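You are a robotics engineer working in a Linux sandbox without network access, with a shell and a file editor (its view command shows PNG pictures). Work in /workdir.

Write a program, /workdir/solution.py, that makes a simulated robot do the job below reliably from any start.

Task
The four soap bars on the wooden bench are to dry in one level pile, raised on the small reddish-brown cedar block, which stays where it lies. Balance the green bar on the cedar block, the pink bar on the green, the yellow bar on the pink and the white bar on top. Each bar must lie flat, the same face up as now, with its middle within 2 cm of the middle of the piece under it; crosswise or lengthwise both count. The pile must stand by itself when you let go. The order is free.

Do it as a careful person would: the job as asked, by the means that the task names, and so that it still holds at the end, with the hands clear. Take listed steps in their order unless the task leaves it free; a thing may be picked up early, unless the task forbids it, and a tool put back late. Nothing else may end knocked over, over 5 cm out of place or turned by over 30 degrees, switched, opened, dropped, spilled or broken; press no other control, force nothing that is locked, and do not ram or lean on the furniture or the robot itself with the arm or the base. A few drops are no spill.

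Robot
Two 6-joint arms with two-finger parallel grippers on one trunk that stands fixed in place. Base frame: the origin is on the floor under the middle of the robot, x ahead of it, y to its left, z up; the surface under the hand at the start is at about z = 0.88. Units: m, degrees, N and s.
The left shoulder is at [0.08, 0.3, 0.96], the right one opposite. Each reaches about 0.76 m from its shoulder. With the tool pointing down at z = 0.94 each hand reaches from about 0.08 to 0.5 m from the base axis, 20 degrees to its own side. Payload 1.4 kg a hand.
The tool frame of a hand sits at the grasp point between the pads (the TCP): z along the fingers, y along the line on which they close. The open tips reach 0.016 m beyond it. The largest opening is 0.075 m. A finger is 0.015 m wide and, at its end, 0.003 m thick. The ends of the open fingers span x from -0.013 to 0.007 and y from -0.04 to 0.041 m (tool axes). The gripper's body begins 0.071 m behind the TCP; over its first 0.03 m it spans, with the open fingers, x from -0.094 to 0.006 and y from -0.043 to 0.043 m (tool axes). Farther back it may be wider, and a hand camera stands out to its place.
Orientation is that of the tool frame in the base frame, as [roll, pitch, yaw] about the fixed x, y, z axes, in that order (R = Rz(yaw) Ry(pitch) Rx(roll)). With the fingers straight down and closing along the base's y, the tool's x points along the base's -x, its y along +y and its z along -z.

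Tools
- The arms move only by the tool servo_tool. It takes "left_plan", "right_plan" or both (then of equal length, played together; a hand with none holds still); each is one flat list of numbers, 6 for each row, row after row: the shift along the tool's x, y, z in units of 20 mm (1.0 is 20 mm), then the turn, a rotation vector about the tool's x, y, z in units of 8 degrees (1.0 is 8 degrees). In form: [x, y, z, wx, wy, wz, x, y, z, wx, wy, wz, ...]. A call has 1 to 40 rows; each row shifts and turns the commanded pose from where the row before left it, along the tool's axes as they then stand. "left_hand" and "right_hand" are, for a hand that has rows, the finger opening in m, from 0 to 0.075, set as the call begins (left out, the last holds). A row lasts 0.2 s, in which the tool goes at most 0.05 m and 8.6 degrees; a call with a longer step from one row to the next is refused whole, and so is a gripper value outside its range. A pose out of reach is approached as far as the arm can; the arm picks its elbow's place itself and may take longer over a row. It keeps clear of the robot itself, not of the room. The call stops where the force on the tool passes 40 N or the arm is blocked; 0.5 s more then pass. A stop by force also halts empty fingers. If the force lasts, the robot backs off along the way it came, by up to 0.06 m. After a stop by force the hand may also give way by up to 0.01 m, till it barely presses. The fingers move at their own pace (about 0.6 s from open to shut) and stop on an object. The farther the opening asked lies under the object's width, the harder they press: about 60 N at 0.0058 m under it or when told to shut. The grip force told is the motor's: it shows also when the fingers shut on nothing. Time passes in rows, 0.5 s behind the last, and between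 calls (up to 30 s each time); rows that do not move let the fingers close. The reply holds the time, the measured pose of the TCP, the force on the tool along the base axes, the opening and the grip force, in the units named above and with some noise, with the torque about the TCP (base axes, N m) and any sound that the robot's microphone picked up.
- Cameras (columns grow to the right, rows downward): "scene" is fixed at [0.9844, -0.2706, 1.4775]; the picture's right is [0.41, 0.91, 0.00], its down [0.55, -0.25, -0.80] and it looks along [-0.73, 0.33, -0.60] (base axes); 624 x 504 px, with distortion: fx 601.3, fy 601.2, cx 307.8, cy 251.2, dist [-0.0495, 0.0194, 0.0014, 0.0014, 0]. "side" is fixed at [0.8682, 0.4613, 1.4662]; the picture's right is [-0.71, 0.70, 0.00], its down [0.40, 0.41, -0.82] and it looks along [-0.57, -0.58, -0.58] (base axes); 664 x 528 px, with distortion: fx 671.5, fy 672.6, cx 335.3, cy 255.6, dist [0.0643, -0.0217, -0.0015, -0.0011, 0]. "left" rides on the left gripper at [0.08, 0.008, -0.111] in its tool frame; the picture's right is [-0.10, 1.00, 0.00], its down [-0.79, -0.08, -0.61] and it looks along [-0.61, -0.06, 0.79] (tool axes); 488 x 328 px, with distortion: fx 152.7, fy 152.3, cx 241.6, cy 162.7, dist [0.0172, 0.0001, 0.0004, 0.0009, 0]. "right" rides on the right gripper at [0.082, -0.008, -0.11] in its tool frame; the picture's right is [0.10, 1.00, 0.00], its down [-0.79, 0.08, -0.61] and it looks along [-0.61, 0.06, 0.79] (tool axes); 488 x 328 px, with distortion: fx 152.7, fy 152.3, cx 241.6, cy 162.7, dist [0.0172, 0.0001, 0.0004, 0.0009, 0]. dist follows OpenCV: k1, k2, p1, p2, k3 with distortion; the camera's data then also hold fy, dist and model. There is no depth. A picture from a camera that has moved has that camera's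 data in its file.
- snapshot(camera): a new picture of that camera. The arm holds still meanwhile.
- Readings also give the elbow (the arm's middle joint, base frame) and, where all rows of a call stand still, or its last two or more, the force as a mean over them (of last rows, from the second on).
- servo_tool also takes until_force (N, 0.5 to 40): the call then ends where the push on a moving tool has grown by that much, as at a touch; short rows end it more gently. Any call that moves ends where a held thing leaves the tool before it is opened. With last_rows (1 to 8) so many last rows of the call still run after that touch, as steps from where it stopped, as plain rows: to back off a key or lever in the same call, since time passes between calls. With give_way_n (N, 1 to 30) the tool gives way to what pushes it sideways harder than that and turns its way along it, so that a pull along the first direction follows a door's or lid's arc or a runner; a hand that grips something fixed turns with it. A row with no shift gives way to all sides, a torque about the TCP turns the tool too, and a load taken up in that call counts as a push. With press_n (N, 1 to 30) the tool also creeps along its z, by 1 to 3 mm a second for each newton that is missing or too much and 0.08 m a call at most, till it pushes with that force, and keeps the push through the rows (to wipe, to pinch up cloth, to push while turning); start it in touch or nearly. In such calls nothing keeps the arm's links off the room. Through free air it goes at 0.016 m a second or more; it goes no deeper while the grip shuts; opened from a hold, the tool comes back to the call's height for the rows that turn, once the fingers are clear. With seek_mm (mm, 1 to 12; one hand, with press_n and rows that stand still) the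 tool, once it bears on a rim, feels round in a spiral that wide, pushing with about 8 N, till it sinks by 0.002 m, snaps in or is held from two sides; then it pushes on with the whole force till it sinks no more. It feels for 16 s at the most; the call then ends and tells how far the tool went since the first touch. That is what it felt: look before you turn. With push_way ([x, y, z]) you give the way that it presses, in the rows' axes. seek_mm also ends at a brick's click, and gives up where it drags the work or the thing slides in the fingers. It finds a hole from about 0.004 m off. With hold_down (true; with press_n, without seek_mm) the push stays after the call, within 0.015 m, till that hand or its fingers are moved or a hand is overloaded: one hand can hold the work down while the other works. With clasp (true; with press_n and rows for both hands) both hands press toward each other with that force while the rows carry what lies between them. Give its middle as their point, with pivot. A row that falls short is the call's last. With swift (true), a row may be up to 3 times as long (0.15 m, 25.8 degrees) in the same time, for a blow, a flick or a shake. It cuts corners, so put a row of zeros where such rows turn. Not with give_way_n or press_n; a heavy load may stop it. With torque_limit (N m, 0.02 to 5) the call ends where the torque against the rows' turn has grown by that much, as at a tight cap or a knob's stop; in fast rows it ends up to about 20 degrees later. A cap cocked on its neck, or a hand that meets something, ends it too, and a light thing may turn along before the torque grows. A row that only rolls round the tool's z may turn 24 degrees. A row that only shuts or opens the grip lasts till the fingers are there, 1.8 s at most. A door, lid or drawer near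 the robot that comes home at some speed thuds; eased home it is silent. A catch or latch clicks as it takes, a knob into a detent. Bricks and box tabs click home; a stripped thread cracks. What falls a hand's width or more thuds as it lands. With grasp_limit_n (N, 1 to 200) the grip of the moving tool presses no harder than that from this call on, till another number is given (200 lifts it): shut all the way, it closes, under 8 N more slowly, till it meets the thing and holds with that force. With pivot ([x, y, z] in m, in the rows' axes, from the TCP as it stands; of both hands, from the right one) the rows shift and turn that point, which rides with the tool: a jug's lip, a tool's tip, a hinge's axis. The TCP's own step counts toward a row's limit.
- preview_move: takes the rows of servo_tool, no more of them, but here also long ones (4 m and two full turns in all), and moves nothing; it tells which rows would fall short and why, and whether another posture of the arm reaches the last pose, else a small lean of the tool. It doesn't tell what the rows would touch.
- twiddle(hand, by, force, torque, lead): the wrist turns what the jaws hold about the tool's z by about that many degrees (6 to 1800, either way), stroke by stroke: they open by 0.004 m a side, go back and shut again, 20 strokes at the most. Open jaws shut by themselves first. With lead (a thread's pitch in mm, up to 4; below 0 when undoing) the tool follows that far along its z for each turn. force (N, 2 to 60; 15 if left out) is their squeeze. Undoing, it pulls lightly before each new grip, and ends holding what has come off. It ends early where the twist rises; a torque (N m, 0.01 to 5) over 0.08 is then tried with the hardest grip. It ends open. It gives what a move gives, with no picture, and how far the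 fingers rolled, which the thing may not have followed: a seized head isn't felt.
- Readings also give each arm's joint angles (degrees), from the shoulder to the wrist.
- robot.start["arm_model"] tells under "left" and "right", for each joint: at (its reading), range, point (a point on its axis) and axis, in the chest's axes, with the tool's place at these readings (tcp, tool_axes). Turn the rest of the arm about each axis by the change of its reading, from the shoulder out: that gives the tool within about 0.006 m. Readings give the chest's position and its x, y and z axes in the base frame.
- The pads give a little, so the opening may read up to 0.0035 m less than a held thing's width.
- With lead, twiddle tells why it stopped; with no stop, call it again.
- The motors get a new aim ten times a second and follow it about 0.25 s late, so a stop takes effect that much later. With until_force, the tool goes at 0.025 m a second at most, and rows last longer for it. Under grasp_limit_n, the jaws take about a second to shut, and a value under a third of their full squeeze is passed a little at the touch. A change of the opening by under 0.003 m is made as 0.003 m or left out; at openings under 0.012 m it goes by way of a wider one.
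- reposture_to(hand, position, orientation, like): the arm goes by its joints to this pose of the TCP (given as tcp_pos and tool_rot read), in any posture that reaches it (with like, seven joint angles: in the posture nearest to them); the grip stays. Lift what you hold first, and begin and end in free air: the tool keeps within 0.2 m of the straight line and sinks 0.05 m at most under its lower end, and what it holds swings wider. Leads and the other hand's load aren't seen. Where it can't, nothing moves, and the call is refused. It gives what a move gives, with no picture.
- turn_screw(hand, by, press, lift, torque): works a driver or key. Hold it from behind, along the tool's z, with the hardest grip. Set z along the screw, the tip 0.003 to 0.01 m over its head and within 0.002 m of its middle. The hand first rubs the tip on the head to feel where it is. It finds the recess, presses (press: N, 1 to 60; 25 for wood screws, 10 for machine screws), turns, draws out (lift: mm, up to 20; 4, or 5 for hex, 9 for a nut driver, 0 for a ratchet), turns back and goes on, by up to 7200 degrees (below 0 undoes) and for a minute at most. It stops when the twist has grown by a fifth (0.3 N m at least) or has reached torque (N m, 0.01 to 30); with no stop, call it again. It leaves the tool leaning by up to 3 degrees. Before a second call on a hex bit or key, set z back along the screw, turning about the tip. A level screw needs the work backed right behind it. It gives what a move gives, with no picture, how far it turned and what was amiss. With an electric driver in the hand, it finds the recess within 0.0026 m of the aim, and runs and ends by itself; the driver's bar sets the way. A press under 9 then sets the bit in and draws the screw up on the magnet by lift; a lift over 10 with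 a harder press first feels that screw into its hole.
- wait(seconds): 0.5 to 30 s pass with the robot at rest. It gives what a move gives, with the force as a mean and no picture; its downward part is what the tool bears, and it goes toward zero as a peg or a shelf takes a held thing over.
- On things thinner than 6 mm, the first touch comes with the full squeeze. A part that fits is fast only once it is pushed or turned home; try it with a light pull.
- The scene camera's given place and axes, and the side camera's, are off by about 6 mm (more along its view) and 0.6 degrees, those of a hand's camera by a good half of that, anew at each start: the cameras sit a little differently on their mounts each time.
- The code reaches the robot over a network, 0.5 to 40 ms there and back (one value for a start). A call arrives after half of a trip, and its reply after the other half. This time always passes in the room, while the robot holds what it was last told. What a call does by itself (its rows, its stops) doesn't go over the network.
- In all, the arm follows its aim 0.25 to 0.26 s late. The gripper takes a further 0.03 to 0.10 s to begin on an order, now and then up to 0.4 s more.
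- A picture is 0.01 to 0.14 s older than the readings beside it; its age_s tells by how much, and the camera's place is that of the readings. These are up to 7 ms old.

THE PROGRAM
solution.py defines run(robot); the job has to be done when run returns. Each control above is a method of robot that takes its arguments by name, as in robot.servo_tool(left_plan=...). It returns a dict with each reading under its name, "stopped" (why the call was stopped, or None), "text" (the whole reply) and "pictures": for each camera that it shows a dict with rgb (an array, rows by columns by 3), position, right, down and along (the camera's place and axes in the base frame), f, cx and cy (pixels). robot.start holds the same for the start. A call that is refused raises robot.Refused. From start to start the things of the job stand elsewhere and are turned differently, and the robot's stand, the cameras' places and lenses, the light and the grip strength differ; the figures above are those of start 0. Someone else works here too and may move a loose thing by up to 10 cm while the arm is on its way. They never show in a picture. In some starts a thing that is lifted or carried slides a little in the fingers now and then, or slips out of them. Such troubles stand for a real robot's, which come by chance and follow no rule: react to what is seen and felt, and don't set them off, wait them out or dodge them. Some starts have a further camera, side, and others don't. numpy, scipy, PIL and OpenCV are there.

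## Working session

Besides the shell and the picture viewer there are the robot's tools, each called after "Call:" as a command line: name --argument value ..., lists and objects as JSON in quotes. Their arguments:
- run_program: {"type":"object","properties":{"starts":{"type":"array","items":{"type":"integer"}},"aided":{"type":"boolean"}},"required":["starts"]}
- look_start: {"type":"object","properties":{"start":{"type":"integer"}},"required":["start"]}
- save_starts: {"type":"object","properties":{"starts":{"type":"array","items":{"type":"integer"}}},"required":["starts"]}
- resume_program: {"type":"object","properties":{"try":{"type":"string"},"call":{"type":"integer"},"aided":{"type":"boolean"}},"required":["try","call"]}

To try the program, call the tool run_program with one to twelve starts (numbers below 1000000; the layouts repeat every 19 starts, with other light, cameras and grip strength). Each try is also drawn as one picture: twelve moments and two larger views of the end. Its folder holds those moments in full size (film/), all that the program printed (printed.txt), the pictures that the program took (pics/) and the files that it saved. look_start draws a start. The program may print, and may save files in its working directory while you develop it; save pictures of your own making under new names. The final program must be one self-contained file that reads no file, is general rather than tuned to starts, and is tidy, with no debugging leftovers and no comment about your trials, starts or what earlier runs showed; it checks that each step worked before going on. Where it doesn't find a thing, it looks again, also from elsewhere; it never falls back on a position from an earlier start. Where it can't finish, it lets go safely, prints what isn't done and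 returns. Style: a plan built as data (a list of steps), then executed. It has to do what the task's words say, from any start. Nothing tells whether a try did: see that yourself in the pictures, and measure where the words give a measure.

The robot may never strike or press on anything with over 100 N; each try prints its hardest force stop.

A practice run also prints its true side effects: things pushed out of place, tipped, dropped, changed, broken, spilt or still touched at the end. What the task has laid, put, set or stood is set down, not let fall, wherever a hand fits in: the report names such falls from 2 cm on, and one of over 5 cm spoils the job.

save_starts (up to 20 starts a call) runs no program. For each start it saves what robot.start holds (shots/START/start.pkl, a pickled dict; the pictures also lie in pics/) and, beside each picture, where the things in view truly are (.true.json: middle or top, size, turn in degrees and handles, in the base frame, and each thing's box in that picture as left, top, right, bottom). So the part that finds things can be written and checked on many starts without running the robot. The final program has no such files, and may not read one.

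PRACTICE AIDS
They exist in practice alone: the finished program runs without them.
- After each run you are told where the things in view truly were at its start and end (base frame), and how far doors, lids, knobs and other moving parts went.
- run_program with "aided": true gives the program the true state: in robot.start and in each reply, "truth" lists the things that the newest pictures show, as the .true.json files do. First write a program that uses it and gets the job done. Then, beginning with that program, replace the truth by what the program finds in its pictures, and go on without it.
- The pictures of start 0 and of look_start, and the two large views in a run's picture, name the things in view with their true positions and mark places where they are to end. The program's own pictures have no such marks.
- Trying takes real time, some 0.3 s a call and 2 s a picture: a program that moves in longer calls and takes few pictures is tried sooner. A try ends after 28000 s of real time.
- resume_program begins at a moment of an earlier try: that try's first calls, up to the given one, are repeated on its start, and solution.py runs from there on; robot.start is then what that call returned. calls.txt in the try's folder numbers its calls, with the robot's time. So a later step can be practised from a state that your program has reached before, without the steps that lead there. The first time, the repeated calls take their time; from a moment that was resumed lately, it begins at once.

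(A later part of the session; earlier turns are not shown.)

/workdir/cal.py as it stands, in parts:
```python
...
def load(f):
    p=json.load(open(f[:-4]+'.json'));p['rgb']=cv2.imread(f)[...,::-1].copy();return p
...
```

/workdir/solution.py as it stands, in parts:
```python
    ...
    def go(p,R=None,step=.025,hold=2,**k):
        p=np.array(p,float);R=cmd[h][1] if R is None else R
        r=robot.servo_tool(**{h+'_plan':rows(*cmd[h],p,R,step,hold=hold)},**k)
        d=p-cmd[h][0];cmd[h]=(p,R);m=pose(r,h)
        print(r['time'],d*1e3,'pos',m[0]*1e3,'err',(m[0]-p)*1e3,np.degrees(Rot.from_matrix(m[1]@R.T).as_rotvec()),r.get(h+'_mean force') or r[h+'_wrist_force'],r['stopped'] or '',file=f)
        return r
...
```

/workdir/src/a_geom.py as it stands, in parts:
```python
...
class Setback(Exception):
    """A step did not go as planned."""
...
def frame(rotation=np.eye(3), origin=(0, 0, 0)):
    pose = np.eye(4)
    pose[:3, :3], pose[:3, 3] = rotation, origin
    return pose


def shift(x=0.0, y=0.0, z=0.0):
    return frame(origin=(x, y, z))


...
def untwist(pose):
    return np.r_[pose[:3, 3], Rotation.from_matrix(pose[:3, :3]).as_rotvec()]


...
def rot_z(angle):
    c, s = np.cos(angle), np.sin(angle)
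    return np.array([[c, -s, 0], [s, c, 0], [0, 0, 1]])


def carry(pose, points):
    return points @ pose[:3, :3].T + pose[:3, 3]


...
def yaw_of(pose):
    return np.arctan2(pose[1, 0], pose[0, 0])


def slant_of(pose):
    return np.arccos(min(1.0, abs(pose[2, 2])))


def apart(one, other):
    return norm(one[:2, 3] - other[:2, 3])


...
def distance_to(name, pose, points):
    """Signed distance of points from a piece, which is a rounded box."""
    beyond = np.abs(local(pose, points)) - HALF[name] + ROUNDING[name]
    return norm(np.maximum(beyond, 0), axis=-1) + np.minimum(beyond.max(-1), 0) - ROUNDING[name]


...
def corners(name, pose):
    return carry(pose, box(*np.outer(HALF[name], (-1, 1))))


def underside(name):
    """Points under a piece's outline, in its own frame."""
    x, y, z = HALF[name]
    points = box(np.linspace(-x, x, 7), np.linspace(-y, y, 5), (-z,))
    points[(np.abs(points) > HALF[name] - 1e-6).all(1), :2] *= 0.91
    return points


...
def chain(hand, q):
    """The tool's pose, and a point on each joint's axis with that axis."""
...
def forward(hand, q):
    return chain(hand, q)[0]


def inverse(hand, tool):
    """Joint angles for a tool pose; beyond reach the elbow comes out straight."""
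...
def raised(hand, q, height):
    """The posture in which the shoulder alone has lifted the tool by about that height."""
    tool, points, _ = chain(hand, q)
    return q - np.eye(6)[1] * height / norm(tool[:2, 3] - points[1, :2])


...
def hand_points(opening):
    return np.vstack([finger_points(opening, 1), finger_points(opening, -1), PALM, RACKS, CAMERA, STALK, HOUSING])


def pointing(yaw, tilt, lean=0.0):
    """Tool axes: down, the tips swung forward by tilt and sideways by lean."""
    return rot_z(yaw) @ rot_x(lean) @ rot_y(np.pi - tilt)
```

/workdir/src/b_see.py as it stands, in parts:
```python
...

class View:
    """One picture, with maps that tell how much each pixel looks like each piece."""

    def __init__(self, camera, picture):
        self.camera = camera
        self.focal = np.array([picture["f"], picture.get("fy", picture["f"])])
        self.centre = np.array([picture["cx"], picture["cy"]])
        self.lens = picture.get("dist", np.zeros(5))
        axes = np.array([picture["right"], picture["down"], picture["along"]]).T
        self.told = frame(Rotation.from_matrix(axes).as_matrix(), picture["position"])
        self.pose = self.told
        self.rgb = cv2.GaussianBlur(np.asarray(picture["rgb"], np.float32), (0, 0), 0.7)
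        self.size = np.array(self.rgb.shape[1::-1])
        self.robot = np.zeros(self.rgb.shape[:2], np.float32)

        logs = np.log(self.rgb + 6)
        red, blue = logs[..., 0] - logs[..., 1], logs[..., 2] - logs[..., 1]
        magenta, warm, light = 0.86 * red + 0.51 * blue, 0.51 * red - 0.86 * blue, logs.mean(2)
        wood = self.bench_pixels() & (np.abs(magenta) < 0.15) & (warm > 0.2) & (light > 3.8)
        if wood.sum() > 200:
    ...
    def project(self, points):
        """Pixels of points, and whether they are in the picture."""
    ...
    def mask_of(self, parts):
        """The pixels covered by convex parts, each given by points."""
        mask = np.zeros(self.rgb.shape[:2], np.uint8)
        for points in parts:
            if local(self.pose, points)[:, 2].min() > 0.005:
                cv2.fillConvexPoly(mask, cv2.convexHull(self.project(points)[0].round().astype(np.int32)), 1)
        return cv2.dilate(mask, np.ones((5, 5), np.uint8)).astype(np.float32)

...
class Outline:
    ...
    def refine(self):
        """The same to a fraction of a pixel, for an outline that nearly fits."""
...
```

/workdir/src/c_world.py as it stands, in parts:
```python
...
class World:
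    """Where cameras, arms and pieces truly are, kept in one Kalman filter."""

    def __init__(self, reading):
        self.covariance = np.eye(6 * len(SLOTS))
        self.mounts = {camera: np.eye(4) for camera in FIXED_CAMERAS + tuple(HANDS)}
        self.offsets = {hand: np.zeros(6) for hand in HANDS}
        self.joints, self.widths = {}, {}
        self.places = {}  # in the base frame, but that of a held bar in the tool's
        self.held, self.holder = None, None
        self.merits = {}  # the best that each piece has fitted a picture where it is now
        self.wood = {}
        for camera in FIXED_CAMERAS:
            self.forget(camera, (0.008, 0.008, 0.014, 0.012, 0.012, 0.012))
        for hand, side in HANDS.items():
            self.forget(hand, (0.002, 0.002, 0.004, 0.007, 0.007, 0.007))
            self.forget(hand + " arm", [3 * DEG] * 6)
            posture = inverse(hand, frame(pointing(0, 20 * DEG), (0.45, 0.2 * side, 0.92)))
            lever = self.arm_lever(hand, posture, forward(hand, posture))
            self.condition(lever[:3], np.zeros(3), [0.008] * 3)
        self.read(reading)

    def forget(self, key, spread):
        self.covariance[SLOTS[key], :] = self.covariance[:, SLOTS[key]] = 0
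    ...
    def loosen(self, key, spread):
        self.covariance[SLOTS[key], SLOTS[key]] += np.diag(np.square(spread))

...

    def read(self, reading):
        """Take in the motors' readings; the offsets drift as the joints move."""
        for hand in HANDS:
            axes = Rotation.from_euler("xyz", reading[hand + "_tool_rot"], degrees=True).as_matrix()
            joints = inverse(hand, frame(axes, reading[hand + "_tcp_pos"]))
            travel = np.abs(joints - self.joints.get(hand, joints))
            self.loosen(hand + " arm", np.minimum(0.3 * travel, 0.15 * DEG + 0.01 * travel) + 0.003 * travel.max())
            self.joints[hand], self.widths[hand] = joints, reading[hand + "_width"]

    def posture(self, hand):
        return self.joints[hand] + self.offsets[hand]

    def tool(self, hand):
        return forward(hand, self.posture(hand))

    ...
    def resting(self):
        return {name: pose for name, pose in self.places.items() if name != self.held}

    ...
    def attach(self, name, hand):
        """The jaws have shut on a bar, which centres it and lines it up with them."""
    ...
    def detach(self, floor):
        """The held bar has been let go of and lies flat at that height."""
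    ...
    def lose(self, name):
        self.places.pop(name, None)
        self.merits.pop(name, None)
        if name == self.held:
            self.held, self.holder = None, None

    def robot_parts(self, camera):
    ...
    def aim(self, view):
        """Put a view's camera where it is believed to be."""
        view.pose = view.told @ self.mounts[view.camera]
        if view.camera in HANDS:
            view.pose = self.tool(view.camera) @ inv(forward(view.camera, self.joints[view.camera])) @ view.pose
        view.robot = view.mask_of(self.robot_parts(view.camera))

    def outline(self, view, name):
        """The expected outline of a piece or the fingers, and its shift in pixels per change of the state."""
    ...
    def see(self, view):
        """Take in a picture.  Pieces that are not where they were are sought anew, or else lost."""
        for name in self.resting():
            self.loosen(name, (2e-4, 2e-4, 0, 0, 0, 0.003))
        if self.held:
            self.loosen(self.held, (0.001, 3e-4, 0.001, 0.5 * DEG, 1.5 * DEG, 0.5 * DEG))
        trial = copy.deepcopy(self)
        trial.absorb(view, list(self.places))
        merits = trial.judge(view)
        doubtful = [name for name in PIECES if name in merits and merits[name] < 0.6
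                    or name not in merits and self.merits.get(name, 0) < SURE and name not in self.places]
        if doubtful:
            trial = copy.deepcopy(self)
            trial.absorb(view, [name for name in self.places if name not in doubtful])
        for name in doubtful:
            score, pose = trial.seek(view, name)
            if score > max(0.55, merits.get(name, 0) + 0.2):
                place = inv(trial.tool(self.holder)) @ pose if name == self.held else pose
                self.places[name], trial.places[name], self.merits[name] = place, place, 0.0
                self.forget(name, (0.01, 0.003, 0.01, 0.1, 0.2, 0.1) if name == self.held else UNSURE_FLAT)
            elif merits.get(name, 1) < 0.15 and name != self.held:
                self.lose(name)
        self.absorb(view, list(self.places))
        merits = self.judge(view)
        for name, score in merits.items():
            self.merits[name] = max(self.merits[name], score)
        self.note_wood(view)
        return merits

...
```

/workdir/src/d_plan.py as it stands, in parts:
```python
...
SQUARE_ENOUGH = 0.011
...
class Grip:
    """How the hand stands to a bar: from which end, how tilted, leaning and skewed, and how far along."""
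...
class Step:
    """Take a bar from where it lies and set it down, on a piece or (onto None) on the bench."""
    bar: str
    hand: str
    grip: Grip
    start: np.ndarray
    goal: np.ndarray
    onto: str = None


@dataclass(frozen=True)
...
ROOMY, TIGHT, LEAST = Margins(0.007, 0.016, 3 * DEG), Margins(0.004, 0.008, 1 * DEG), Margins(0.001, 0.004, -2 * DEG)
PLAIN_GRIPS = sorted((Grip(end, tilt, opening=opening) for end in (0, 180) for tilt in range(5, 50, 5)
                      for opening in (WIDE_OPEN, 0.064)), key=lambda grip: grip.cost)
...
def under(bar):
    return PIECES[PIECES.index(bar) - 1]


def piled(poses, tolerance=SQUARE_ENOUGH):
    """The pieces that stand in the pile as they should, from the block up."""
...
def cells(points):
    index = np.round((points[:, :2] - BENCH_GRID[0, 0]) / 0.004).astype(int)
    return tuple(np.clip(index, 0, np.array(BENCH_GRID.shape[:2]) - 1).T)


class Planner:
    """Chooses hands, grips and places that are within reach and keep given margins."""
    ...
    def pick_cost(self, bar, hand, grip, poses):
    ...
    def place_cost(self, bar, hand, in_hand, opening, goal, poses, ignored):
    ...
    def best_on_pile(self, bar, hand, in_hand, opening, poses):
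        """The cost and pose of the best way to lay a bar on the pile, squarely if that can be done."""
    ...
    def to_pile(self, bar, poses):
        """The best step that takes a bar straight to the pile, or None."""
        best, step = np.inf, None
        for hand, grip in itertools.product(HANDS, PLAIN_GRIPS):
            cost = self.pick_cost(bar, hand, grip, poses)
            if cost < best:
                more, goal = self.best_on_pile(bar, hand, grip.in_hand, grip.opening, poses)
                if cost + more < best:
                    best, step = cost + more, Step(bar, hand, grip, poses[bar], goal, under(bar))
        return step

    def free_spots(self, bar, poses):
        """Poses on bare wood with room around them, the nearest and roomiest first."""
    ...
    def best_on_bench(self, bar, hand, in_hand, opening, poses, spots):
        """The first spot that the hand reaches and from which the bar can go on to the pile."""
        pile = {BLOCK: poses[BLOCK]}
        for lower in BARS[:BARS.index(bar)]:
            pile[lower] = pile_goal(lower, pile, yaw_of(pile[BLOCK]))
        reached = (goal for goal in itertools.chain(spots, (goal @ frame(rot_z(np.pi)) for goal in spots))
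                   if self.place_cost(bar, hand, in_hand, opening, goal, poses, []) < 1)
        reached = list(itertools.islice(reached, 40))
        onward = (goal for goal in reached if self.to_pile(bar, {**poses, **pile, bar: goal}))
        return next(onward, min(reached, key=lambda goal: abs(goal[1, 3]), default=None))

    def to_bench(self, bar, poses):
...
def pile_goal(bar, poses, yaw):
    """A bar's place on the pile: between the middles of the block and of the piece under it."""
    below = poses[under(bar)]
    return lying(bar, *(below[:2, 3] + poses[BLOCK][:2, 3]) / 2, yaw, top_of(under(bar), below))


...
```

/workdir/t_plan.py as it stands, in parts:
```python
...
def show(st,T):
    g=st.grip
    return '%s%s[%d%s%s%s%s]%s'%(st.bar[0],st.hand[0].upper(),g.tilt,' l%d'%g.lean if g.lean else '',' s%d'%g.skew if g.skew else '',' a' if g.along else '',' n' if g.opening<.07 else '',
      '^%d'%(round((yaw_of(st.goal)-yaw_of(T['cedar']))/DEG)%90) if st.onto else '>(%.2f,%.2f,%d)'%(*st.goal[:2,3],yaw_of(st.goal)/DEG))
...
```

```bash
cd /workdir; python3 - <<'E'
d=open('src/d_plan.py').read()
d=d.replace('''    onto: str = None
''','''    onto: str = None
    cost: float = 0.0
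''')
d=d.replace('''        best, step = np.inf, None
        for hand, grip in itertools.product(HANDS, PLAIN_GRIPS):
            cost = self.pick_cost(bar, hand, grip, poses)
            if cost < best:
                more, goal = self.best_on_pile(bar, hand, grip.in_hand, grip.opening, poses)
                if cost + more < best:
                    best, step = cost + more, Step(bar, hand, grip, poses[bar], goal, under(bar))
''','''        best, step = np.inf, None
        for hand, grip in itertools.product(HANDS, PLAIN_GRIPS):
            cost = self.pick_cost(bar, hand, grip, poses)
            if cost < best:
                more, goal = self.best_on_pile(bar, hand, grip.in_hand, grip.opening, poses)
                if cost + more < best:
                    best = cost + more
                    step = Step(bar, hand, grip, poses[bar], goal, under(bar), best)
''')
d=d.replace('''"""The first spot that the hand reaches and from which the bar can go on to the pile."""''','''"""A near spot that the hand reaches and from which the bar can easily go on to the pile."""''')
d=d.replace('''        reached = list(itertools.islice(reached, 40))
        onward = (goal for goal in reached if self.to_pile(bar, {**poses, **pile, bar: goal}))
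        return next(onward, min(reached, key=lambda goal: abs(goal[1, 3]), default=None))
''','''        reached = list(itertools.islice(reached, 60))
        onward = filter(None, (self.to_pile(bar, {**poses, **pile, bar: goal}) for goal in reached))
        onward = list(itertools.islice(onward, 20))
        if onward:
            return min(onward, key=lambda step: step.cost + 5 * apart(step.start, poses[bar])).start
        return min(reached, key=lambda goal: apart(goal, poses[BLOCK]), default=None)
''')
open('src/d_plan.py','w').write(d)
E
cat > src/e_arm.py <<'E'


# ---------------------------------------------------------------- moving

ROW_SHIFT, ROW_TURN, MOST_ROWS = 0.02, 8 * DEG, 40
LIMIT_SLACK = np.array([5, 5, 4, 3, 5, 4]) * DEG


class Arm:
    """Takes one arm to true postures, in spite of its offsets, its sag and its joints' friction."""

    def __init__(self, robot, world, hand):
        self.robot, self.world, self.hand = robot, world, hand
        self.aim = world.joints[hand]
        self.sag, self.play = np.zeros(6), JOINT_PLAY.copy()
        self.way = np.zeros(6)  # toward which side each joint was last driven, from -1 to 1
        self.opening = WIDE_OPEN

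    def reachable(self, q):
        offsets = self.world.offsets[self.hand]
        return np.clip(q - offsets, JOINT_LOW - LIMIT_SLACK, JOINT_HIGH + LIMIT_SLACK) + offsets

    def posture_for(self, tool):
        return self.reachable(inverse(self.hand, tool))

    def serve(self, rows, **options):
        """Play rows, and raise a setback if the call was stopped."""
        reply = self.robot.servo_tool(**{self.hand + "_plan": [float(value) for row in rows for value in row],
                                         self.hand + "_hand": self.opening}, **options)
        self.world.read(reply)
        if reply["stopped"] or "out of reach" in reply["text"]:
            self.aim, self.way = self.world.joints[self.hand], np.zeros(6)
        if reply["stopped"]:
            raise Setback(f"the {self.hand} arm was stopped: {reply['stopped']}")

    def follow(self, path, pace, learn=True):
        """Go through postures, at most pace metres a row, each joint led by what friction holds back."""
        start = here = self.world.joints[self.hand]
        before, rows = self.way, []
        for posture in path:
            target = self.reachable(posture) - self.world.offsets[self.hand]
            self.way, here = np.clip(self.way + (target - here) / (0.06 * DEG), -1, 1), target
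            aim = np.clip(target + self.sag + self.way * self.play, JOINT_LOW - LIMIT_SLACK, JOINT_HIGH + LIMIT_SLACK)
            whole = untwist(inv(forward(self.hand, self.aim)) @ forward(self.hand, aim))
            count = 1 + int(max(norm(whole[:3]) / pace, norm(whole[3:]) / (6 * DEG)))
            tools = [forward(self.hand, q) for q in np.linspace(self.aim, aim, count + 1)]
            rows += [untwist(inv(one) @ other) / np.repeat((ROW_SHIFT, ROW_TURN), 3)
                     for one, other in zip(tools, tools[1:])]
            self.aim = aim
        rows.append(np.zeros(6))
        for part in np.array_split(rows, 1 + (len(rows) - 1) // MOST_ROWS):
            self.serve(part)
        if learn:
            self.learn(here - start, before)

    def learn(self, asked, before):
        """Adapt sag and play to how far the driven joints have stayed behind their aims."""
        behind = self.aim - self.world.joints[self.hand] - self.sag - self.way * self.play
        behind = np.clip(behind, -DEG, DEG) * (np.abs(self.way) > 0.99)
        reversed_nearby = (self.way * before < -0.99) & (np.abs(asked).max() < 8 * DEG)
        more_play = np.where(reversed_nearby, 0.5 * self.way * behind, 0)
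        play = np.clip(self.play + more_play, 0.3 * JOINT_PLAY, 2 * JOINT_PLAY)
        self.sag, self.play = self.sag + behind - self.way * (play - self.play), play

    def miss(self, posture):
        """How far the tool is from where a posture has it, counting a degree as a millimetre."""
        error = untwist(inv(self.world.tool(self.hand)) @ forward(self.hand, posture))
        return max(norm(error[:3]), 0.001 * norm(error[3:]) / DEG)

    def settle(self, posture, tolerance=0.002):
        """Go to a near posture through free air, and correct till the tool is there."""
        posture = self.reachable(posture)
        for _ in range(3):
            if self.miss(posture) > tolerance:
                self.follow([posture], 0.012)

    def rise(self, height):
        self.follow([raised(self.hand, self.world.posture(self.hand), height)], 0.012)

    def set_jaws(self, opening, **options):
        self.opening = opening
        self.serve(np.zeros((5, 6)), **options)

    def headroom(self, posture):
        """By how much a posture must be raised for hand and load to pass over everything."""
        body = hand_points(WIDE_OPEN)
        if self.world.holder == self.hand:
            body = np.vstack([body, carry(self.world.places[self.world.held], underside(self.world.held))])
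        clutter = cv2.dilate(self.world.clutter(), np.ones((7, 7)))
        height = 0.0
        for _ in range(4):
            points = carry(forward(self.hand, raised(self.hand, posture, height)), body)
            floor = BENCH + np.where((clutter[cells(points)] > 0) & (points[:, 0] > 0.42), 0.055, 0.04)
            for name, pose in self.world.resting().items():
                level = np.c_[points[:, :2], np.full(len(points), pose[2, 3])]
                near = distance_to(name, pose, level) < 0.03
                floor[near] = np.maximum(floor[near], corners(name, pose)[:, 2].max() + 0.016)
            height += max(0.0, (floor - points[:, 2]).max())
        return min(height, 0.2)

    def travel(self, goal):
        """Go to a posture, or over it if it is low, passing over what lies on the way."""
        start, goal = self.world.posture(self.hand), self.reachable(goal)
        pace = 0.022 if self.world.holder == self.hand else 0.03
        tools = np.array([forward(self.hand, q)[:3, 3] for q in np.linspace(start, goal, 9)])
        length = norm(np.diff(tools, axis=0), axis=1).sum()
        count = 1 + int(max(length / (0.7 * pace), np.abs(goal - start).max() / (5 * DEG)))
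        line = np.linspace(start, goal, count + 1)
        needed = np.array([self.headroom(q) for q in line])
        steps = np.abs(np.arange(count + 1) - np.arange(count + 1)[:, None])
        heights = (needed - 0.7 * pace * np.maximum(steps - 1, 0)).max(1)
        if heights[0] > 0.006:
            self.rise(heights[0])
        self.follow([raised(self.hand, q, height) for q, height in zip(line[1:], heights[1:])], pace)
E
cat > src/f_work.py <<'E'


# ---------------------------------------------------------------- the job

GRIP_FORCE = 30
BAR_WIDTH = 2 * HALF[BARS[0]][1]
PARKED = np.array([40, -10, 118, 58, 0, 0]) * DEG
# Places to look from: x, y toward the hand's own side, and the hand's yaw and tilt.
LOOKOUTS = ((0.42, 0.14, -25, 15), (0.36, 0.28, 0, 10), (0.50, 0.05, -20, 30), (0.36, 0.05, -50, 10),
            (0.52, 0.28, 0, 30))
MOST_PLANS = 16


class Worker:
    """Looks at the bench and carries out the steps of a plan."""

    def __init__(self, robot):
        self.robot, self.world = robot, World(robot.start)
        self.arms = {hand: Arm(robot, self.world, hand) for hand in HANDS}
        self.fixed = [camera for camera in FIXED_CAMERAS if camera in robot.start["pictures"]]
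        self.parked = set()

    def look(self, *cameras):
        """Take pictures, and tell the best merit of each piece that they show."""
        merits = {}
        for camera in cameras:
            reply = self.robot.snapshot(camera=camera)
            self.world.read(reply)
            for name, score in self.world.see(View(camera, reply["pictures"][camera])).items():
                merits[name] = max(score, merits.get(name, 0))
        return merits

    def park(self, hand):
        if hand not in self.parked:
            self.arms[hand].travel(PARKED * (HANDS[hand], 1, 1, 1, 1, 1))
            self.parked.add(hand)

    def use(self, hand):
        """The arm of that hand, with the other one out of its way."""
        for other in HANDS.keys() - {hand}:
            self.park(other)
        self.parked.discard(hand)
        return self.arms[hand]

    def look_from(self, hand, lookout):
        x, y, yaw, tilt = lookout
        arm, side = self.use(hand), HANDS[hand]
        arm.travel(arm.posture_for(frame(pointing(side * yaw * DEG, tilt * DEG), (x, side * y, BENCH + 0.13))))
        self.look(hand)

    def get_ready(self):
        """Lift the hands over the bench, and get to know the cameras, the arms and the pieces."""
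        for camera in self.fixed:
            self.world.see(View(camera, self.robot.start["pictures"][camera]))
        for hand, arm in self.arms.items():
            arm.follow([arm.posture_for(shift(-0.02, 0, 0.1) @ self.world.tool(hand))], 0.025)
            self.park(hand)
        self.look(*self.fixed)
        for hand in HANDS:
            self.look_from(hand, LOOKOUTS[0])

    def missing(self):
        return [name for name in PIECES if name not in self.world.places]

    def find_all(self):
        """Look for missing pieces, with the hands out of the way and then from one lookout after another."""
        if self.missing():
            for hand in HANDS:
                self.park(hand)
            self.look(*self.fixed)
        for lookout, hand in itertools.product(LOOKOUTS, HANDS):
            if self.missing():
                self.look_from(hand, lookout)

    def where(self, name):
        if name not in self.world.places:
            raise Setback(f"the {name} piece is not where it was")
        return self.world.pose(name)

    def grasp_posture(self, step):
        """The posture for a step's grip, if that still suits the bar as it now lies."""
        pose = self.where(step.bar)
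        if pose[:3, 0] @ step.start[:3, 0] < 0:
            pose = pose @ frame(rot_z(np.pi))
        poses = {**self.world.poses(), step.bar: pose}
        if (apart(pose, step.start) > 0.025 or pose[:3, 0] @ step.start[:3, 0] < np.cos(20 * DEG)
                or Planner(self.world, LEAST).pick_cost(step.bar, step.hand, step.grip, poses) == np.inf):
            raise Setback(f"the {step.bar} bar does not lie as planned")
        return inverse(step.hand, pose @ step.grip.on_bar)

    def take(self, step):
        """Come down over a bar by sight, shut the jaws on it and lift it."""
        arm, world = self.use(step.hand), self.world
        arm.opening = step.grip.opening
        arm.travel(raised(step.hand, self.grasp_posture(step), 0.05))
        world.loosen(step.bar, (0.002, 0.002, 0, 0, 0, 2 * DEG))
        self.look(step.hand)
        for _ in range(4):
            arm.settle(raised(step.hand, self.grasp_posture(step), 0.03))
            merits = self.look(step.hand)
            if merits.get(step.bar, 0) > 0.4 and arm.miss(raised(step.hand, self.grasp_posture(step), 0.03)) < 0.004:
                break
        else:
            raise Setback(f"the hand did not get over the {step.bar} bar")
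        for _ in range(3):
            arm.follow([self.grasp_posture(step)], 0.008, learn=arm.miss(self.grasp_posture(step)) < 0.008)
            self.look(step.hand)
            if not 0.003 < arm.miss(self.grasp_posture(step)) < 0.012:
                break
        if arm.miss(self.grasp_posture(step)) > 0.007:
            raise Setback(f"the hand did not get round the {step.bar} bar")
        arm.set_jaws(0.0, grasp_limit_n=GRIP_FORCE)
        if abs(world.widths[step.hand] - BAR_WIDTH) > 0.006:
            raise Setback(f"the jaws did not shut on the {step.bar} bar")
        world.attach(step.bar, step.hand)
        self.look(step.hand)
        arm.rise(0.038)
        self.check_hold(step.hand)

    def check_hold(self, *cameras):
        """See how the bar lies in the fingers, and that it is still there."""
        bar = self.world.held
        self.world.loosen(bar, (0.002, 0, 0.002, 0, 3 * DEG, 0))
        self.look(*cameras)
        if abs(self.world.widths[self.world.holder] - BAR_WIDTH) > 0.008:
            raise Setback(f"the {bar} bar has slipped out")

    def goal_for(self, step, goal):
        """The goal brought up to date; another one if the bar's place in the fingers rules it out."""
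        planner, poses, in_hand = Planner(self.world, LEAST), self.world.poses(), self.world.places[step.bar]
        hold = (step.bar, step.hand, in_hand, step.grip.opening)
        below = list(PIECES[:PIECES.index(step.bar)]) if step.onto else []
        if step.onto:
            if BLOCK not in poses or piled(self.world.resting(), 0.015) != below:
                raise Setback("the pile is not as it was")
            goal = pile_goal(step.bar, poses, yaw_of(goal))
        for option in (goal, goal @ frame(rot_z(np.pi))):
            if planner.place_cost(*hold, option, poses, below) < np.inf:
                return option
        planner = Planner(self.world, TIGHT)
        goal = (planner.best_on_pile(*hold, poses)[1] if step.onto
                else planner.best_on_bench(*hold, poses, planner.free_spots(step.bar, poses)))
        if goal is None:
            raise Setback(f"the {step.bar} bar cannot be set down as it is held")
        return goal

    def put(self, step):
        """Carry the held bar over its goal, lower it by sight till it rests, and let go."""
        arm, world = self.arms[step.hand], self.world

        def posture(height):
            return raised(step.hand, inverse(step.hand, goal @ inv(world.places[step.bar])), height)

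        goal = self.goal_for(step, step.goal)
        arm.travel(posture(0.022))
        self.check_hold(*self.fixed, step.hand)
        for _ in range(6):
            planned, goal = goal, self.goal_for(step, goal)
            if arm.miss(posture(0.015)) > 0.025 or abs(planned[:3, 0] @ goal[:3, 0]) < 0.98:
                arm.travel(posture(0.022))
            elif arm.miss(posture(0.009)) < 0.0025:
                break
            else:
                arm.settle(posture(0.009), 0.0015)
            self.check_hold(step.hand)
        if arm.miss(posture(0.009)) > 0.006:
            raise Setback(f"the {step.bar} bar did not get over its place")
        for depth in (0.002, 0.004, 0.007):
            arm.follow([raised(step.hand, world.posture(step.hand),
                               goal[2, 3] - world.pose(step.bar)[2, 3] - depth)], 0.004, learn=False)
            self.check_hold(step.hand)
            if world.pose(step.bar)[2, 3] - goal[2, 3] < 0.0015:
                break
        arm.set_jaws(step.grip.opening)
        world.detach(goal[2, 3] - HALF[step.bar][2])
        arm.rise(0.05)
        self.look(step.hand, *self.fixed)
        if apart(self.where(step.bar), goal) > SQUARE_ENOUGH or abs(self.where(step.bar)[2, 3] - goal[2, 3]) > 0.006:
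            raise Setback(f"the {step.bar} bar has not stayed where it was laid")

    def free_hands(self):
        """After a setback: set a bar that is still held down on the bench, open the jaws and rise."""
        world = self.world
        if world.held and abs(world.widths[world.holder] - BAR_WIDTH) > 0.008:
            world.lose(world.held)
        if world.held:
            self.put(Step(world.held, world.holder, Grip(0, 0), None, self.last_start))
        for hand in HANDS.keys() - self.parked:
            if self.arms[hand].opening == 0:
                self.arms[hand].set_jaws(0.068)
            self.arms[hand].rise(self.arms[hand].headroom(world.posture(hand)) + 0.01)
            self.arms[hand].opening = WIDE_OPEN
            self.park(hand)
        self.look(*self.fixed)

    def build(self):
        """Plan and work, and plan anew after each setback, till the pile stands or nothing more can be done."""
        self.get_ready()
        for _ in range(MOST_PLANS):
            try:
                self.find_all()
                plan = [] if self.missing() else make_plan(self.world)
                if not plan:
                    return
                for step in plan:
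                    self.last_start = step.start
                    self.take(step)
                    self.put(step)
                self.free_hands()
            except Setback as setback:
                print(f"Setback: {setback}.")
                self.free_hands()


def run(robot):
    worker = Worker(robot)
    worker.build()
    poses = worker.world.resting()
    undone = [bar for bar in BARS if BLOCK not in poses or bar not in piled(poses, 0.02)]
    print("Not on the pile: " + ", ".join(undone) + "." if undone else "The four bars stand on the block.")
E
cat > src/z_debug.py <<'E'


# ---------------------------------------------------------------- DEV ONLY
import pickle, traceback, time
np.set_printoptions(precision=1, suppress=True, linewidth=220)
_log = []
def say(*a):
    _log.append(" ".join(map(str, a)))
_rec = {"calls": [], "views": 0, "world": None}
class Spy:
    def __init__(self, robot):
        self.r, self.start, self.Refused = robot, robot.start, robot.Refused
    def __getattr__(self, name):
        def call(**k):
            r = getattr(self.r, name)(**k)
            _rec["calls"].append((name, k, r)); _rec["last"] = r
            if r.get("stopped"): say("STOP", r["stopped"])
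            extra = [l for l in r["text"].splitlines() if not l.startswith(("left_", "right_", "chest", "time"))]
            if extra and name != "snapshot": say("TEXT", str(extra)[:300])
            return r
        return call
def _overlay(world, view):
    im = cv2.resize(np.clip(view.rgb, 0, 255).astype(np.uint8)[..., ::-1], None, fx=2, fy=2, interpolation=cv2.INTER_CUBIC)
    names = list(world.places) + (["finger"] if view.camera in HANDS and world.widths[view.camera] > .06 else [])
    for n in names:
        o, _ = world.outline(view, n)
        px, ins = view.project(o.points); off, found = o.refine()
        for p, i, op, f, d in zip(px, ins, o.open, found, off):
            if i: cv2.circle(im, tuple(int(round(v * 2 + .5)) for v in p), 1, (0, 255, 0) if f and abs(d) < 1.2 else (0, 0, 255) if op else (255, 128, 0), -1)
    cv2.imwrite("v%03d_%s.jpg" % (_rec["views"], view.camera), im, [cv2.IMWRITE_JPEG_QUALITY, 85])
_see = World.see
def see(self, view):
    before = {h: self.tool(h) for h in HANDS}; old = self.poses()
    m = _see(self, view); _rec["views"] += 1
    s = "  see v%03d %s t=%.0f " % (_rec["views"], view.camera, _rec.get("last", {"time": 0})["time"]) + " ".join("%s%.2f" % (n[0], v) for n, v in m.items())
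    if view.camera in HANDS:
        s += " dtool %s" % ((self.tool(view.camera) - before[view.camera])[:3, 3] * 1e3)
    for n in PIECES:
        if n not in self.places: s += " NO-" + n
        elif n not in old or norm(old[n][:3, 3] - self.pose(n)[:3, 3]) > .006: s += " NEW-%s%s" % (n, self.pose(n)[:3, 3] * 1e3)
    if self.held:
        p = self.pose(self.held); s += " held %s slant %.1f inhand %s" % (p[:3, 3] * 1e3, slant_of(p) / DEG, self.places[self.held][:3, 3] * 1e3)
    say(s); _overlay(self, view)
    return m
World.see = see
_follow = Arm.follow
def follow(self, path, pace, learn=True):
    t0 = self.world.tool(self.hand)
    _follow(self, path, pace, learn)
    t = self.world.tool(self.hand); r = _rec["last"]
    say("  go %s n=%d by %s err %s qerr %s F %s" % (self.hand[0], len(path), (forward(self.hand, path[-1]) - t0)[:3, 3] * 1e3, (t - forward(self.hand, path[-1]))[:3, 3] * 1e3,
        np.round((self.world.posture(self.hand) - path[-1]) / DEG * 100).astype(int), np.array(r[self.hand + "_wrist_force"])))
Arm.follow = follow
_jaws = Arm.set_jaws
def jaws(self, opening, **k):
    _jaws(self, opening, **k); say("  jaws", opening, "->", self.world.widths[self.hand], _rec["last"][self.hand + "_grasp_force"])
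Arm.set_jaws = jaws
def _wrap(name):
    f = getattr(Worker, name)
    def g(self, *a):
        say("#%d" % len(_rec["calls"]), name.upper(), *[(x.bar, x.hand, x.grip, x.onto) if isinstance(x, Step) else x for x in a])
        try:
            return f(self, *a)
        except Setback as e:
            say("SETBACK", e); raise
        finally:
            if name in ("put", "get_ready"):
                w = self.world
                say("  state", *["%s%s/%.0f" % (n[0], p[:3, 3] * 1e3, yaw_of(p) / DEG) for n, p in w.poses().items()])
                say("  calib", *["%s off %s mount %s play %s" % (h[0], w.offsets[h] / DEG, w.mounts[h][:3, 3] * 1e3, self.arms[h].play / DEG * 10) for h in HANDS])
    setattr(Worker, name, g)
for _n in ("get_ready", "take", "put", "free_hands", "look_from"): _wrap(_n)
_make = make_plan
def make_plan(world):
    p = _make(world); say("PLAN", *["%s%s%d%s" % (s.bar[0], s.hand[0].upper(), s.grip.tilt, "^" if s.onto else ">") for s in p]); return p
_run = run
def run(robot):
    try:
        _run(Spy(robot))
    except Exception:
        say(traceback.format_exc()); print(traceback.format_exc()[-700:])
    open("log.txt", "w").write("\n".join(_log) + "\n")
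    for _, _, r in _rec["calls"]:
        for p in r.get("pictures", {}).values(): p["rgb"] = cv2.imencode(".png", p["rgb"])[1]
    pickle.dump((robot.start, _rec["calls"]), open("rec.pkl", "wb"))
E
cat > build.sh <<'E'
#!/bin/bash
cd /workdir
cat src/[a-f]_*.py > final.py
if [ "$1" = final ]; then cp final.py solution.py; else cat final.py src/z_debug.py > solution.py; fi
python3 -c "exec(open('solution.py').read())" && wc -l solution.py
E
chmod +x build.sh; ./build.sh; python3 t_plan.py 1 2 15 17; python3 - <<'E'
exec(open('/workdir/final.py').read())
np.set_printoptions(precision=3,suppress=True)
print(chain('left',PARKED)[0],chain('left',PARKED)[1])
for x,y,yaw,t in LOOKOUTS: print(inverse('left',frame(pointing(yaw*DEG,t*DEG),(x,y,BENCH+.13)))/DEG)
print(inverse('left',frame(pointing(0,0),(.287,.3,.985)))/DEG)
E
```

```text
1366 solution.py
1 R True 3.1s gR[25]>(0.45,-0.15,-59) pL[25 n]>(0.45,0.06,90) gL[35]^0 pL[35]^0 yL[45]^0 wL[40]^0
2 R True 0.5s yR[25]>(0.42,-0.18,165) gR[25]^0 pL[45]^0 yR[25]^0 wR[25]^0
15 R True 2.3s gR[25]>(0.42,-0.15,-59) gL[30]^0 pL[30]^0 yL[40]^0 wL[35]^0
17 R True 0.6s wL[25 l10]>(0.42,0.27,90) gR[40]^0 pL[25]^0 yL[25]^0 wL[25]^0
[[-0.743 -0.643  0.185  0.245]
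 [-0.624  0.766  0.156  0.455]
 [-0.242  0.    -0.97   0.958]
 [ 0.     0.     0.     1.   ]] [[0.06  0.3   0.96 ]
 [0.075 0.313 0.96 ]
 [0.04  0.283 1.22 ]
 [0.233 0.445 1.201]
 [0.247 0.457 1.13 ]
 [0.247 0.457 1.13 ]]
[-23.961  24.045  67.72   73.236   0.269   1.004]
[-3.639  6.992 89.42  73.608 -0.632 -3.584]
[-30.537  38.378  48.457  63.585  -5.246  -9.151]
[-40.168  28.998  60.198  80.948   1.699   9.686]
[-2.759 24.491 70.171 55.367 -1.379 -2.39 ]
[  0.     -0.26  103.724  76.536  -0.      0.   ]
```

```bash
cd /workdir; sed -i 's/PARKED = np.array(\[40, -10, 118, 58, 0, 0\])/PARKED = np.array([40, -15, 112, 66, 0, 0])/' src/f_work.py; ./build.sh; python3 - <<'E'
exec(open('/workdir/final.py').read())
print(chain('left',PARKED)[0][:3,3])
E
```

```text
1366 solution.py
[0.23641848 0.44803268 1.00202667]
```

Call:
run_program --starts '[0]'

```text
start 0: the program ran to its end; ended at 10 s after 5 calls; force stops 0; side effects: none; picture: runs/005_start0/film.png
truly, at the start (base frame, m): soap bar middle [0.563, -0.094, 0.893], turned -180.0 degrees; cedar block middle [0.461, -0.017, 0.888], turned 22.0 degrees; soap bar middle [0.464, 0.245, 0.893], turned 90.0 degrees; soap bar middle [0.406, -0.228, 0.893], turned -180.0 degrees; soap bar middle [0.542, 0.021, 0.893], turned 90.0 degrees; folded glasses middle [0.657, 0.28, 0.901], turned -80.0 degrees; denim pocket middle [0.664, -0.417, 0.881], its own corners [[0.737, -0.496, 0.881], [0.741, -0.349, 0.881], [0.594, -0.341, 0.883], [0.59, -0.488, 0.881]], 100% lying open; bobbin winder power switch middle [0.639, 0.525, 0.897], turned to -0.0 degrees (shut 0.0, open 50.0); laundry card middle [0.657, -0.075, 0.88], turned -90.0 degrees; bobbin winder middle [0.687, 0.471, 0.922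], turned -90.0 degrees; leather tab middle [0.717, -0.2, 0.882], turned -85.0 degrees; thread spool middle [0.699, 0.455, 0.942], turned 90.0 degrees; iron-on patch middle [0.652, -0.57, 0.881], turned -82.0 degrees; bobbin winder spindle middle [0.692, 0.52, 0.924], turned to -0.0 degrees (shut 0.0, open 360.0); battery tester test button middle [0.669, 0.04, 0.903], slid to -0.0 (shut 0.0, open 0.003); battery tester middle [0.687, 0.06, 0.896], turned -90.0 degrees
truly, at the end (base frame, m): soap bar middle [0.563, -0.094, 0.893], turned -180.0 degrees; cedar block middle [0.461, -0.017, 0.888], turned 22.0 degrees; soap bar middle [0.464, 0.245, 0.893], turned 90.0 degrees; soap bar middle [0.406, -0.228, 0.893], turned -180.0 degrees; soap bar middle [0.542, 0.021, 0.893], turned 90.0 degrees; bobbin winder power switch middle [0.639, 0.525, 0.897], turned to -0.0 degrees (shut 0.0, open 50.0); denim pocket middle [0.664, -0.417, 0.881], its own corners [[0.737, -0.496, 0.881], [0.741, -0.349, 0.881], [0.594, -0.341, 0.883], [0.59, -0.488, 0.881]], 100% lying open; iron-on patch middle [0.652, -0.57, 0.881], turned -82.0 degrees
truly, parts that move: bobbin winder power switch turns from 0 (shut) to 50 (open) degrees: -0 at the start, -0 to -0 on the way, -0 at the end; bobbin winder spindle turns from 0 (shut) to 360 (open) degrees: -0 at the start, -0 to -0 on the way, -0 at the end; battery tester test button slides from 0 (shut) to 3 (open) mm: -0 at the start, -0 to -0 on the way, -0 at the end
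e 1360, in run
    _run(Spy(robot))
    ~~~~^^^^^^^^^^^^
  File "solution.py", line 1278, in run
    worker.build()
    ~~~~~~~~~~~~^^
  File "solution.py", line 1259, in build
    self.get_ready()
    ~~~~~~~~~~~~~~^^
  File "solution.py", line 1344, in g
    return f(self, *a)
  File "solution.py", line 1119, in get_ready
    self.look(*self.fixed)
    ~~~~~~~~~^^^^^^^^^^^^^
  File "solution.py", line 1089, in look
    self.world.read(reply)
    ~~~~~~~~~~~~~~~^^^^^^^
  File "solution.py", line 534, in read
    axes = Rotation.from_euler("xyz", reading[hand + "_tool_rot"], degrees=True).as_matrix()
                                      ~~~~~~~^^^^^^^^^^^^^^^^^^^^
KeyError: 'left_tool_rot'
```

```bash
cd /workdir; wc -l src/*; cat runs/005_start0/log.txt | head -20; python3 - <<'E'
import pickle
s,c=pickle.load(open('runs/005_start0/rec.pkl','rb'))
n,k,r=c[-1];print(n,k,{a:(b if a!='pictures' else list(b)) for a,b in r.items()})
n,k,r=c[-2];print(list(r))
E
```

```text
  209 src/a_geom.py
  262 src/b_see.py
  234 src/c_world.py
  242 src/d_plan.py
  114 src/e_arm.py
  220 src/f_work.py
   85 src/z_debug.py
 1366 total
#0 GET_READY
  see v001 scene t=0 c0.66 g1.00 p0.98 y0.97 w0.58 NEW-cedar[450.2 -21.3 888. ] NEW-green[553.  -96.1 893. ] NEW-pink[446.5 241.4 893. ] NEW-yellow[ 399.5 -232.6  893. ] NEW-white[528.7  18.4 893. ]
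  see v002 side t=0 c0.89 g1.00 p0.98 y1.00 w0.70 NEW-cedar[456.4 -21.5 888. ] NEW-pink[457.7 239.  893. ] NEW-white[536.1  16.3 893. ]
TEXT ["left joints allow a turn about the tool's z of: [120.0, -120.0]"]
  go l n=1 by [-20.   0. 100.] err [-0.1  0.1  0.7] qerr [  4  -2 -14  16   0  -6] F [-0.4  0.1 -2. ]
TEXT ["left joints allow a turn about the tool's z of: [130.0, -130.0]"]
  go l n=8 by [-51.1 145.2  15.1] err [1.1 0.8 0.5] qerr [ 12  21 -25  -6  24  12] F [1.1 1.1 0.3]
TEXT ["right joints allow a turn about the tool's z of: [120.0, -120.0]"]
  go r n=1 by [-20.  -0. 100.] err [-0.9 -0.4  2.4] qerr [-10 -19 -36  55   0   0] F [ 0.3  0.2 -1. ]
TEXT ["right joints allow a turn about the tool's z of: [120.0, -130.0]"]
  go r n=8 by [ -50.6 -147.1   15.2] err [-0.6  0.9 -1.4] qerr [ 30 -46  68 -42  36  19] F [ 1.   0.7 -1.1]
  state c[456.4 -21.5 888. ]/22 g[558.4 -97.7 893. ]/0 p[457.7 239.  893. ]/90 y[ 402.2 -232.6  893. ]/-0 w[536.1  16.3 893. ]/90
  calib l off [0. 0. 0. 0. 0. 0.] mount [0. 0. 0.] play [2.  6.5 4.8 4.  2.  3. ] r off [0. 0. 0. 0. 0. 0.] mount [0. 0. 0.] play [2.  6.5 4.8 4.  2.  3. ]
Traceback (most recent call last):
  File "solution.py", line 1360, in run
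    _run(Spy(robot))
    ~~~~^^^^^^^^^^^^
  File "solution.py", line 1278, in run
    worker.build()
    ~~~~~~~~~~~~^^
snapshot {'camera': 'scene'} {'stopped': None, 'text': 'taken', 'taken': '', 'pictures': ['scene']}
['stopped', 'text', 'time', 'left_tcp_pos', 'left_tool_rot', 'left_wrist_force', 'left_ft_torque', 'left_width', 'left_grasp_force', 'left_joint angles', 'left_elbow', 'right_tcp_pos', 'right_tool_rot', 'right_wrist_force', 'right_ft_torque', 'right_width', 'right_grasp_force', 'right_joint angles', 'right_elbow', "right joints allow a turn about the tool's z of", 'chest position', 'chest axes', 'pictures']
```

```bash
cd /workdir; python3 - <<'E'
b=open('src/b_see.py').read()
b=b.replace('''        axes = np.array([picture["right"], picture["down"], picture["along"]]).T
        self.told = frame(Rotation.from_matrix(axes).as_matrix(), picture["position"])
        self.pose = self.told
''','''        self.pose = self.told = camera_pose(picture)
''')
b=b.replace('''class View:''','''def camera_pose(picture):
    axes = np.array([picture["right"], picture["down"], picture["along"]]).T
    return frame(Rotation.from_matrix(axes).as_matrix(), picture["position"])


class View:''')
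open('src/b_see.py','w').write(b)
c=open('src/c_world.py').read()
i=c.index("    def read(self, reading):");j=c.index("    def posture(self, hand):")
c=c[:i]+'''    def read(self, reading):
        for hand in HANDS:
            axes = Rotation.from_euler("xyz", reading[hand + "_tool_rot"], degrees=True).as_matrix()
            self.read_tool(hand, frame(axes, reading[hand + "_tcp_pos"]))
            self.widths[hand] = reading[hand + "_width"]

    def read_tool(self, hand, tool):
        """Take in the tool's pose as the motors tell it; the offsets drift as the joints move."""
        joints = inverse(hand, tool)
        travel = np.abs(joints - self.joints.get(hand, joints))
        self.loosen(hand + " arm", np.minimum(0.3 * travel, 0.15 * DEG + 0.01 * travel) + 0.003 * travel.max())
        self.joints[hand] = joints

'''+c[j:]
c=c.replace('''        self.read(reading)

    def forget''','''        self.read(start)
        self.cameras_on_tools = {hand: inv(self.tool(hand)) @ camera_pose(start["pictures"][hand]) for hand in HANDS}

    def forget''')
c=c.replace("def __init__(self, reading):","def __init__(self, start):")
c=c.replace('''        view.pose = view.told @ self.mounts[view.camera]
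        if view.camera in HANDS:
            view.pose = self.tool(view.camera) @ inv(forward(view.camera, self.joints[view.camera])) @ view.pose
''','''        camera = view.camera
        nominal = self.tool(camera) @ self.cameras_on_tools[camera] if camera in HANDS else view.told
        view.pose = nominal @ self.mounts[camera]
''').replace("view.robot = view.mask_of(self.robot_parts(view.camera))","view.robot = view.mask_of(self.robot_parts(camera))")
c=c.replace('''        for name in self.resting():
            self.loosen(name, (2e-4''','''        if view.camera in HANDS:
            self.read_tool(view.camera, view.told @ inv(self.cameras_on_tools[view.camera]))
        for name in self.resting():
            self.loosen(name, (2e-4''')
open('src/c_world.py','w').write(c)
f=open('src/f_work.py').read()
f=f.replace('''            reply = self.robot.snapshot(camera=camera)
            self.world.read(reply)
            for name, score in self.world.see(View(camera, reply["pictures"][camera])).items():''','''            view = View(camera, self.robot.snapshot(camera=camera)["pictures"][camera])
            for name, score in self.world.see(view).items():''')
open('src/f_work.py','w').write(f)
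z=open('src/z_debug.py').read()
z=z.replace('''_rec["calls"].append((name, k, r)); _rec["last"] = r''','''_rec["calls"].append((name, k, r))
            if name != "snapshot": _rec["last"] = r''')
z=z.replace('("left_", "right_", "chest", "time")','("left", "right", "chest", "time")')
z=z.replace("old = self.poses()","old = self.poses(); q0 = dict(self.joints)")
z=z.replace('''    for n in PIECES:
        if n not in self.places''','''        creep = norm((forward(view.camera, self.joints[view.camera]) - forward(view.camera, q0[view.camera]))[:3, 3])
        if creep > .0005: s += " creep %.1f" % (creep * 1e3)
    for n in PIECES:
        if n not in self.places''')
open('src/z_debug.py','w').write(z)
E
./build.sh
```

```text
1378 solution.py
```

Call:
run_program --starts '[0]'

```text
start 0: the program ran to its end; ended at 146 s after 105 calls; force stops 0; side effects: soap is still touched; picture: runs/006_start0/film.png
truly, at the start (base frame, m): soap bar middle [0.563, -0.094, 0.893], turned -180.0 degrees; cedar block middle [0.461, -0.017, 0.888], turned 22.0 degrees; soap bar middle [0.464, 0.245, 0.893], turned 90.0 degrees; soap bar middle [0.406, -0.228, 0.893], turned -180.0 degrees; soap bar middle [0.542, 0.021, 0.893], turned 90.0 degrees; folded glasses middle [0.657, 0.28, 0.901], turned -80.0 degrees; denim pocket middle [0.664, -0.417, 0.881], its own corners [[0.737, -0.496, 0.881], [0.741, -0.349, 0.881], [0.594, -0.341, 0.883], [0.59, -0.488, 0.881]], 100% lying open; bobbin winder power switch middle [0.639, 0.525, 0.897], turned to -0.0 degrees (shut 0.0, open 50.0); laundry card middle [0.657, -0.075, 0.88], turned -90.0 degrees; bobbin winder middle [0.687, 0.471, 0.922], turned -90.0 degrees; leather tab middle [0.717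, -0.2, 0.882], turned -85.0 degrees; thread spool middle [0.699, 0.455, 0.942], turned 90.0 degrees; iron-on patch middle [0.652, -0.57, 0.881], turned -82.0 degrees; bobbin winder spindle middle [0.692, 0.52, 0.924], turned to -0.0 degrees (shut 0.0, open 360.0); battery tester test button middle [0.669, 0.04, 0.903], slid to -0.0 (shut 0.0, open 0.003); battery tester middle [0.687, 0.06, 0.896], turned -90.0 degrees
truly, at the end (base frame, m): soap bar middle [0.459, -0.018, 0.909], turned -158.0 degrees; cedar block middle [0.461, -0.017, 0.888], turned 22.0 degrees; soap bar middle [0.463, 0.246, 0.928], turned 90.0 degrees; soap bar middle [0.406, -0.228, 0.893], turned -180.0 degrees; soap bar middle [0.548, 0.12, 0.893], turned -179.0 degrees; folded glasses middle [0.657, 0.28, 0.901], turned -80.0 degrees; battery tester middle [0.687, 0.06, 0.896], turned -90.0 degrees; battery tester test button middle [0.669, 0.04, 0.903], slid to -0.0 (shut 0.0, open 0.003); laundry card middle [0.657, -0.075, 0.88], turned -90.0 degrees; rechargeable battery middle [0.827, 0.095, 0.887], turned -90.0 degrees; rechargeable battery middle [0.827, 0.05, 0.887], turned -90.0 degrees; denim pocket middle [0.664, -0.417, 0.881], its own corners [[0.737, -0.496, 0.881], [0.741, -0.349, 0.881], [0.594, -0.341, 0.883], [0.59, -0.488, 0.881]], 100% lying open; iron-on patch middle [0.652, -0.57, 0.881], turned -82.0 degrees
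truly, parts that move: bobbin winder power switch turns from 0 (shut) to 50 (open) degrees: -0 at the start, -0 to -0 on the way, -0 at the end; bobbin winder spindle turns from 0 (shut) to 360 (open) degrees: -0 at the start, -0 to -0 on the way, -0 at the end; battery tester test button slides from 0 (shut) to 3 (open) mm: -0 at the start, -0 to -0 on the way, -0 at the end; ultrasonic cleaner start button slides from 0 (shut) to 3 (open) mm: -0 at the start, -0 to -0 on the way, -0 at the end; eyelet press lever turns from 0 (shut) to 28 (open) degrees: -0 at the start, -0 to -0 on the way, -0 at the end
Setback: the pile is not as it was.
s, below) < np.inf:
       ~~~~~~~~~~~~~~~~~~^^^^^^^^^^^^^^^^^^^^^^^^^^^^^
  File "solution.py", line 847, in place_cost
    return cost + self.crowding(np.vstack([points, carry(goal, underside(bar))]), poses, [bar] + ignored)
                  ~~~~~~~~~~~~~^^^^^^^^^^^^^^^^^^^^^^^^^^^^^^^^^^^^^^^^^^^^^^^^^^^^^^^^^^^^^^^^^^^^^^^^^^
  File "solution.py", line 818, in crowding
    pile, cost = piled(poses), 0.0
                 ~~~~~^^^^^^^
  File "solution.py", line 792, in piled
    if (bar not in poses or slant_of(poses[bar]) > 5 * DEG or apart(poses[bar], poses[below]) > tolerance
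                                                                                ~~~~~^^^^^^^
KeyError: 'cedar'
```

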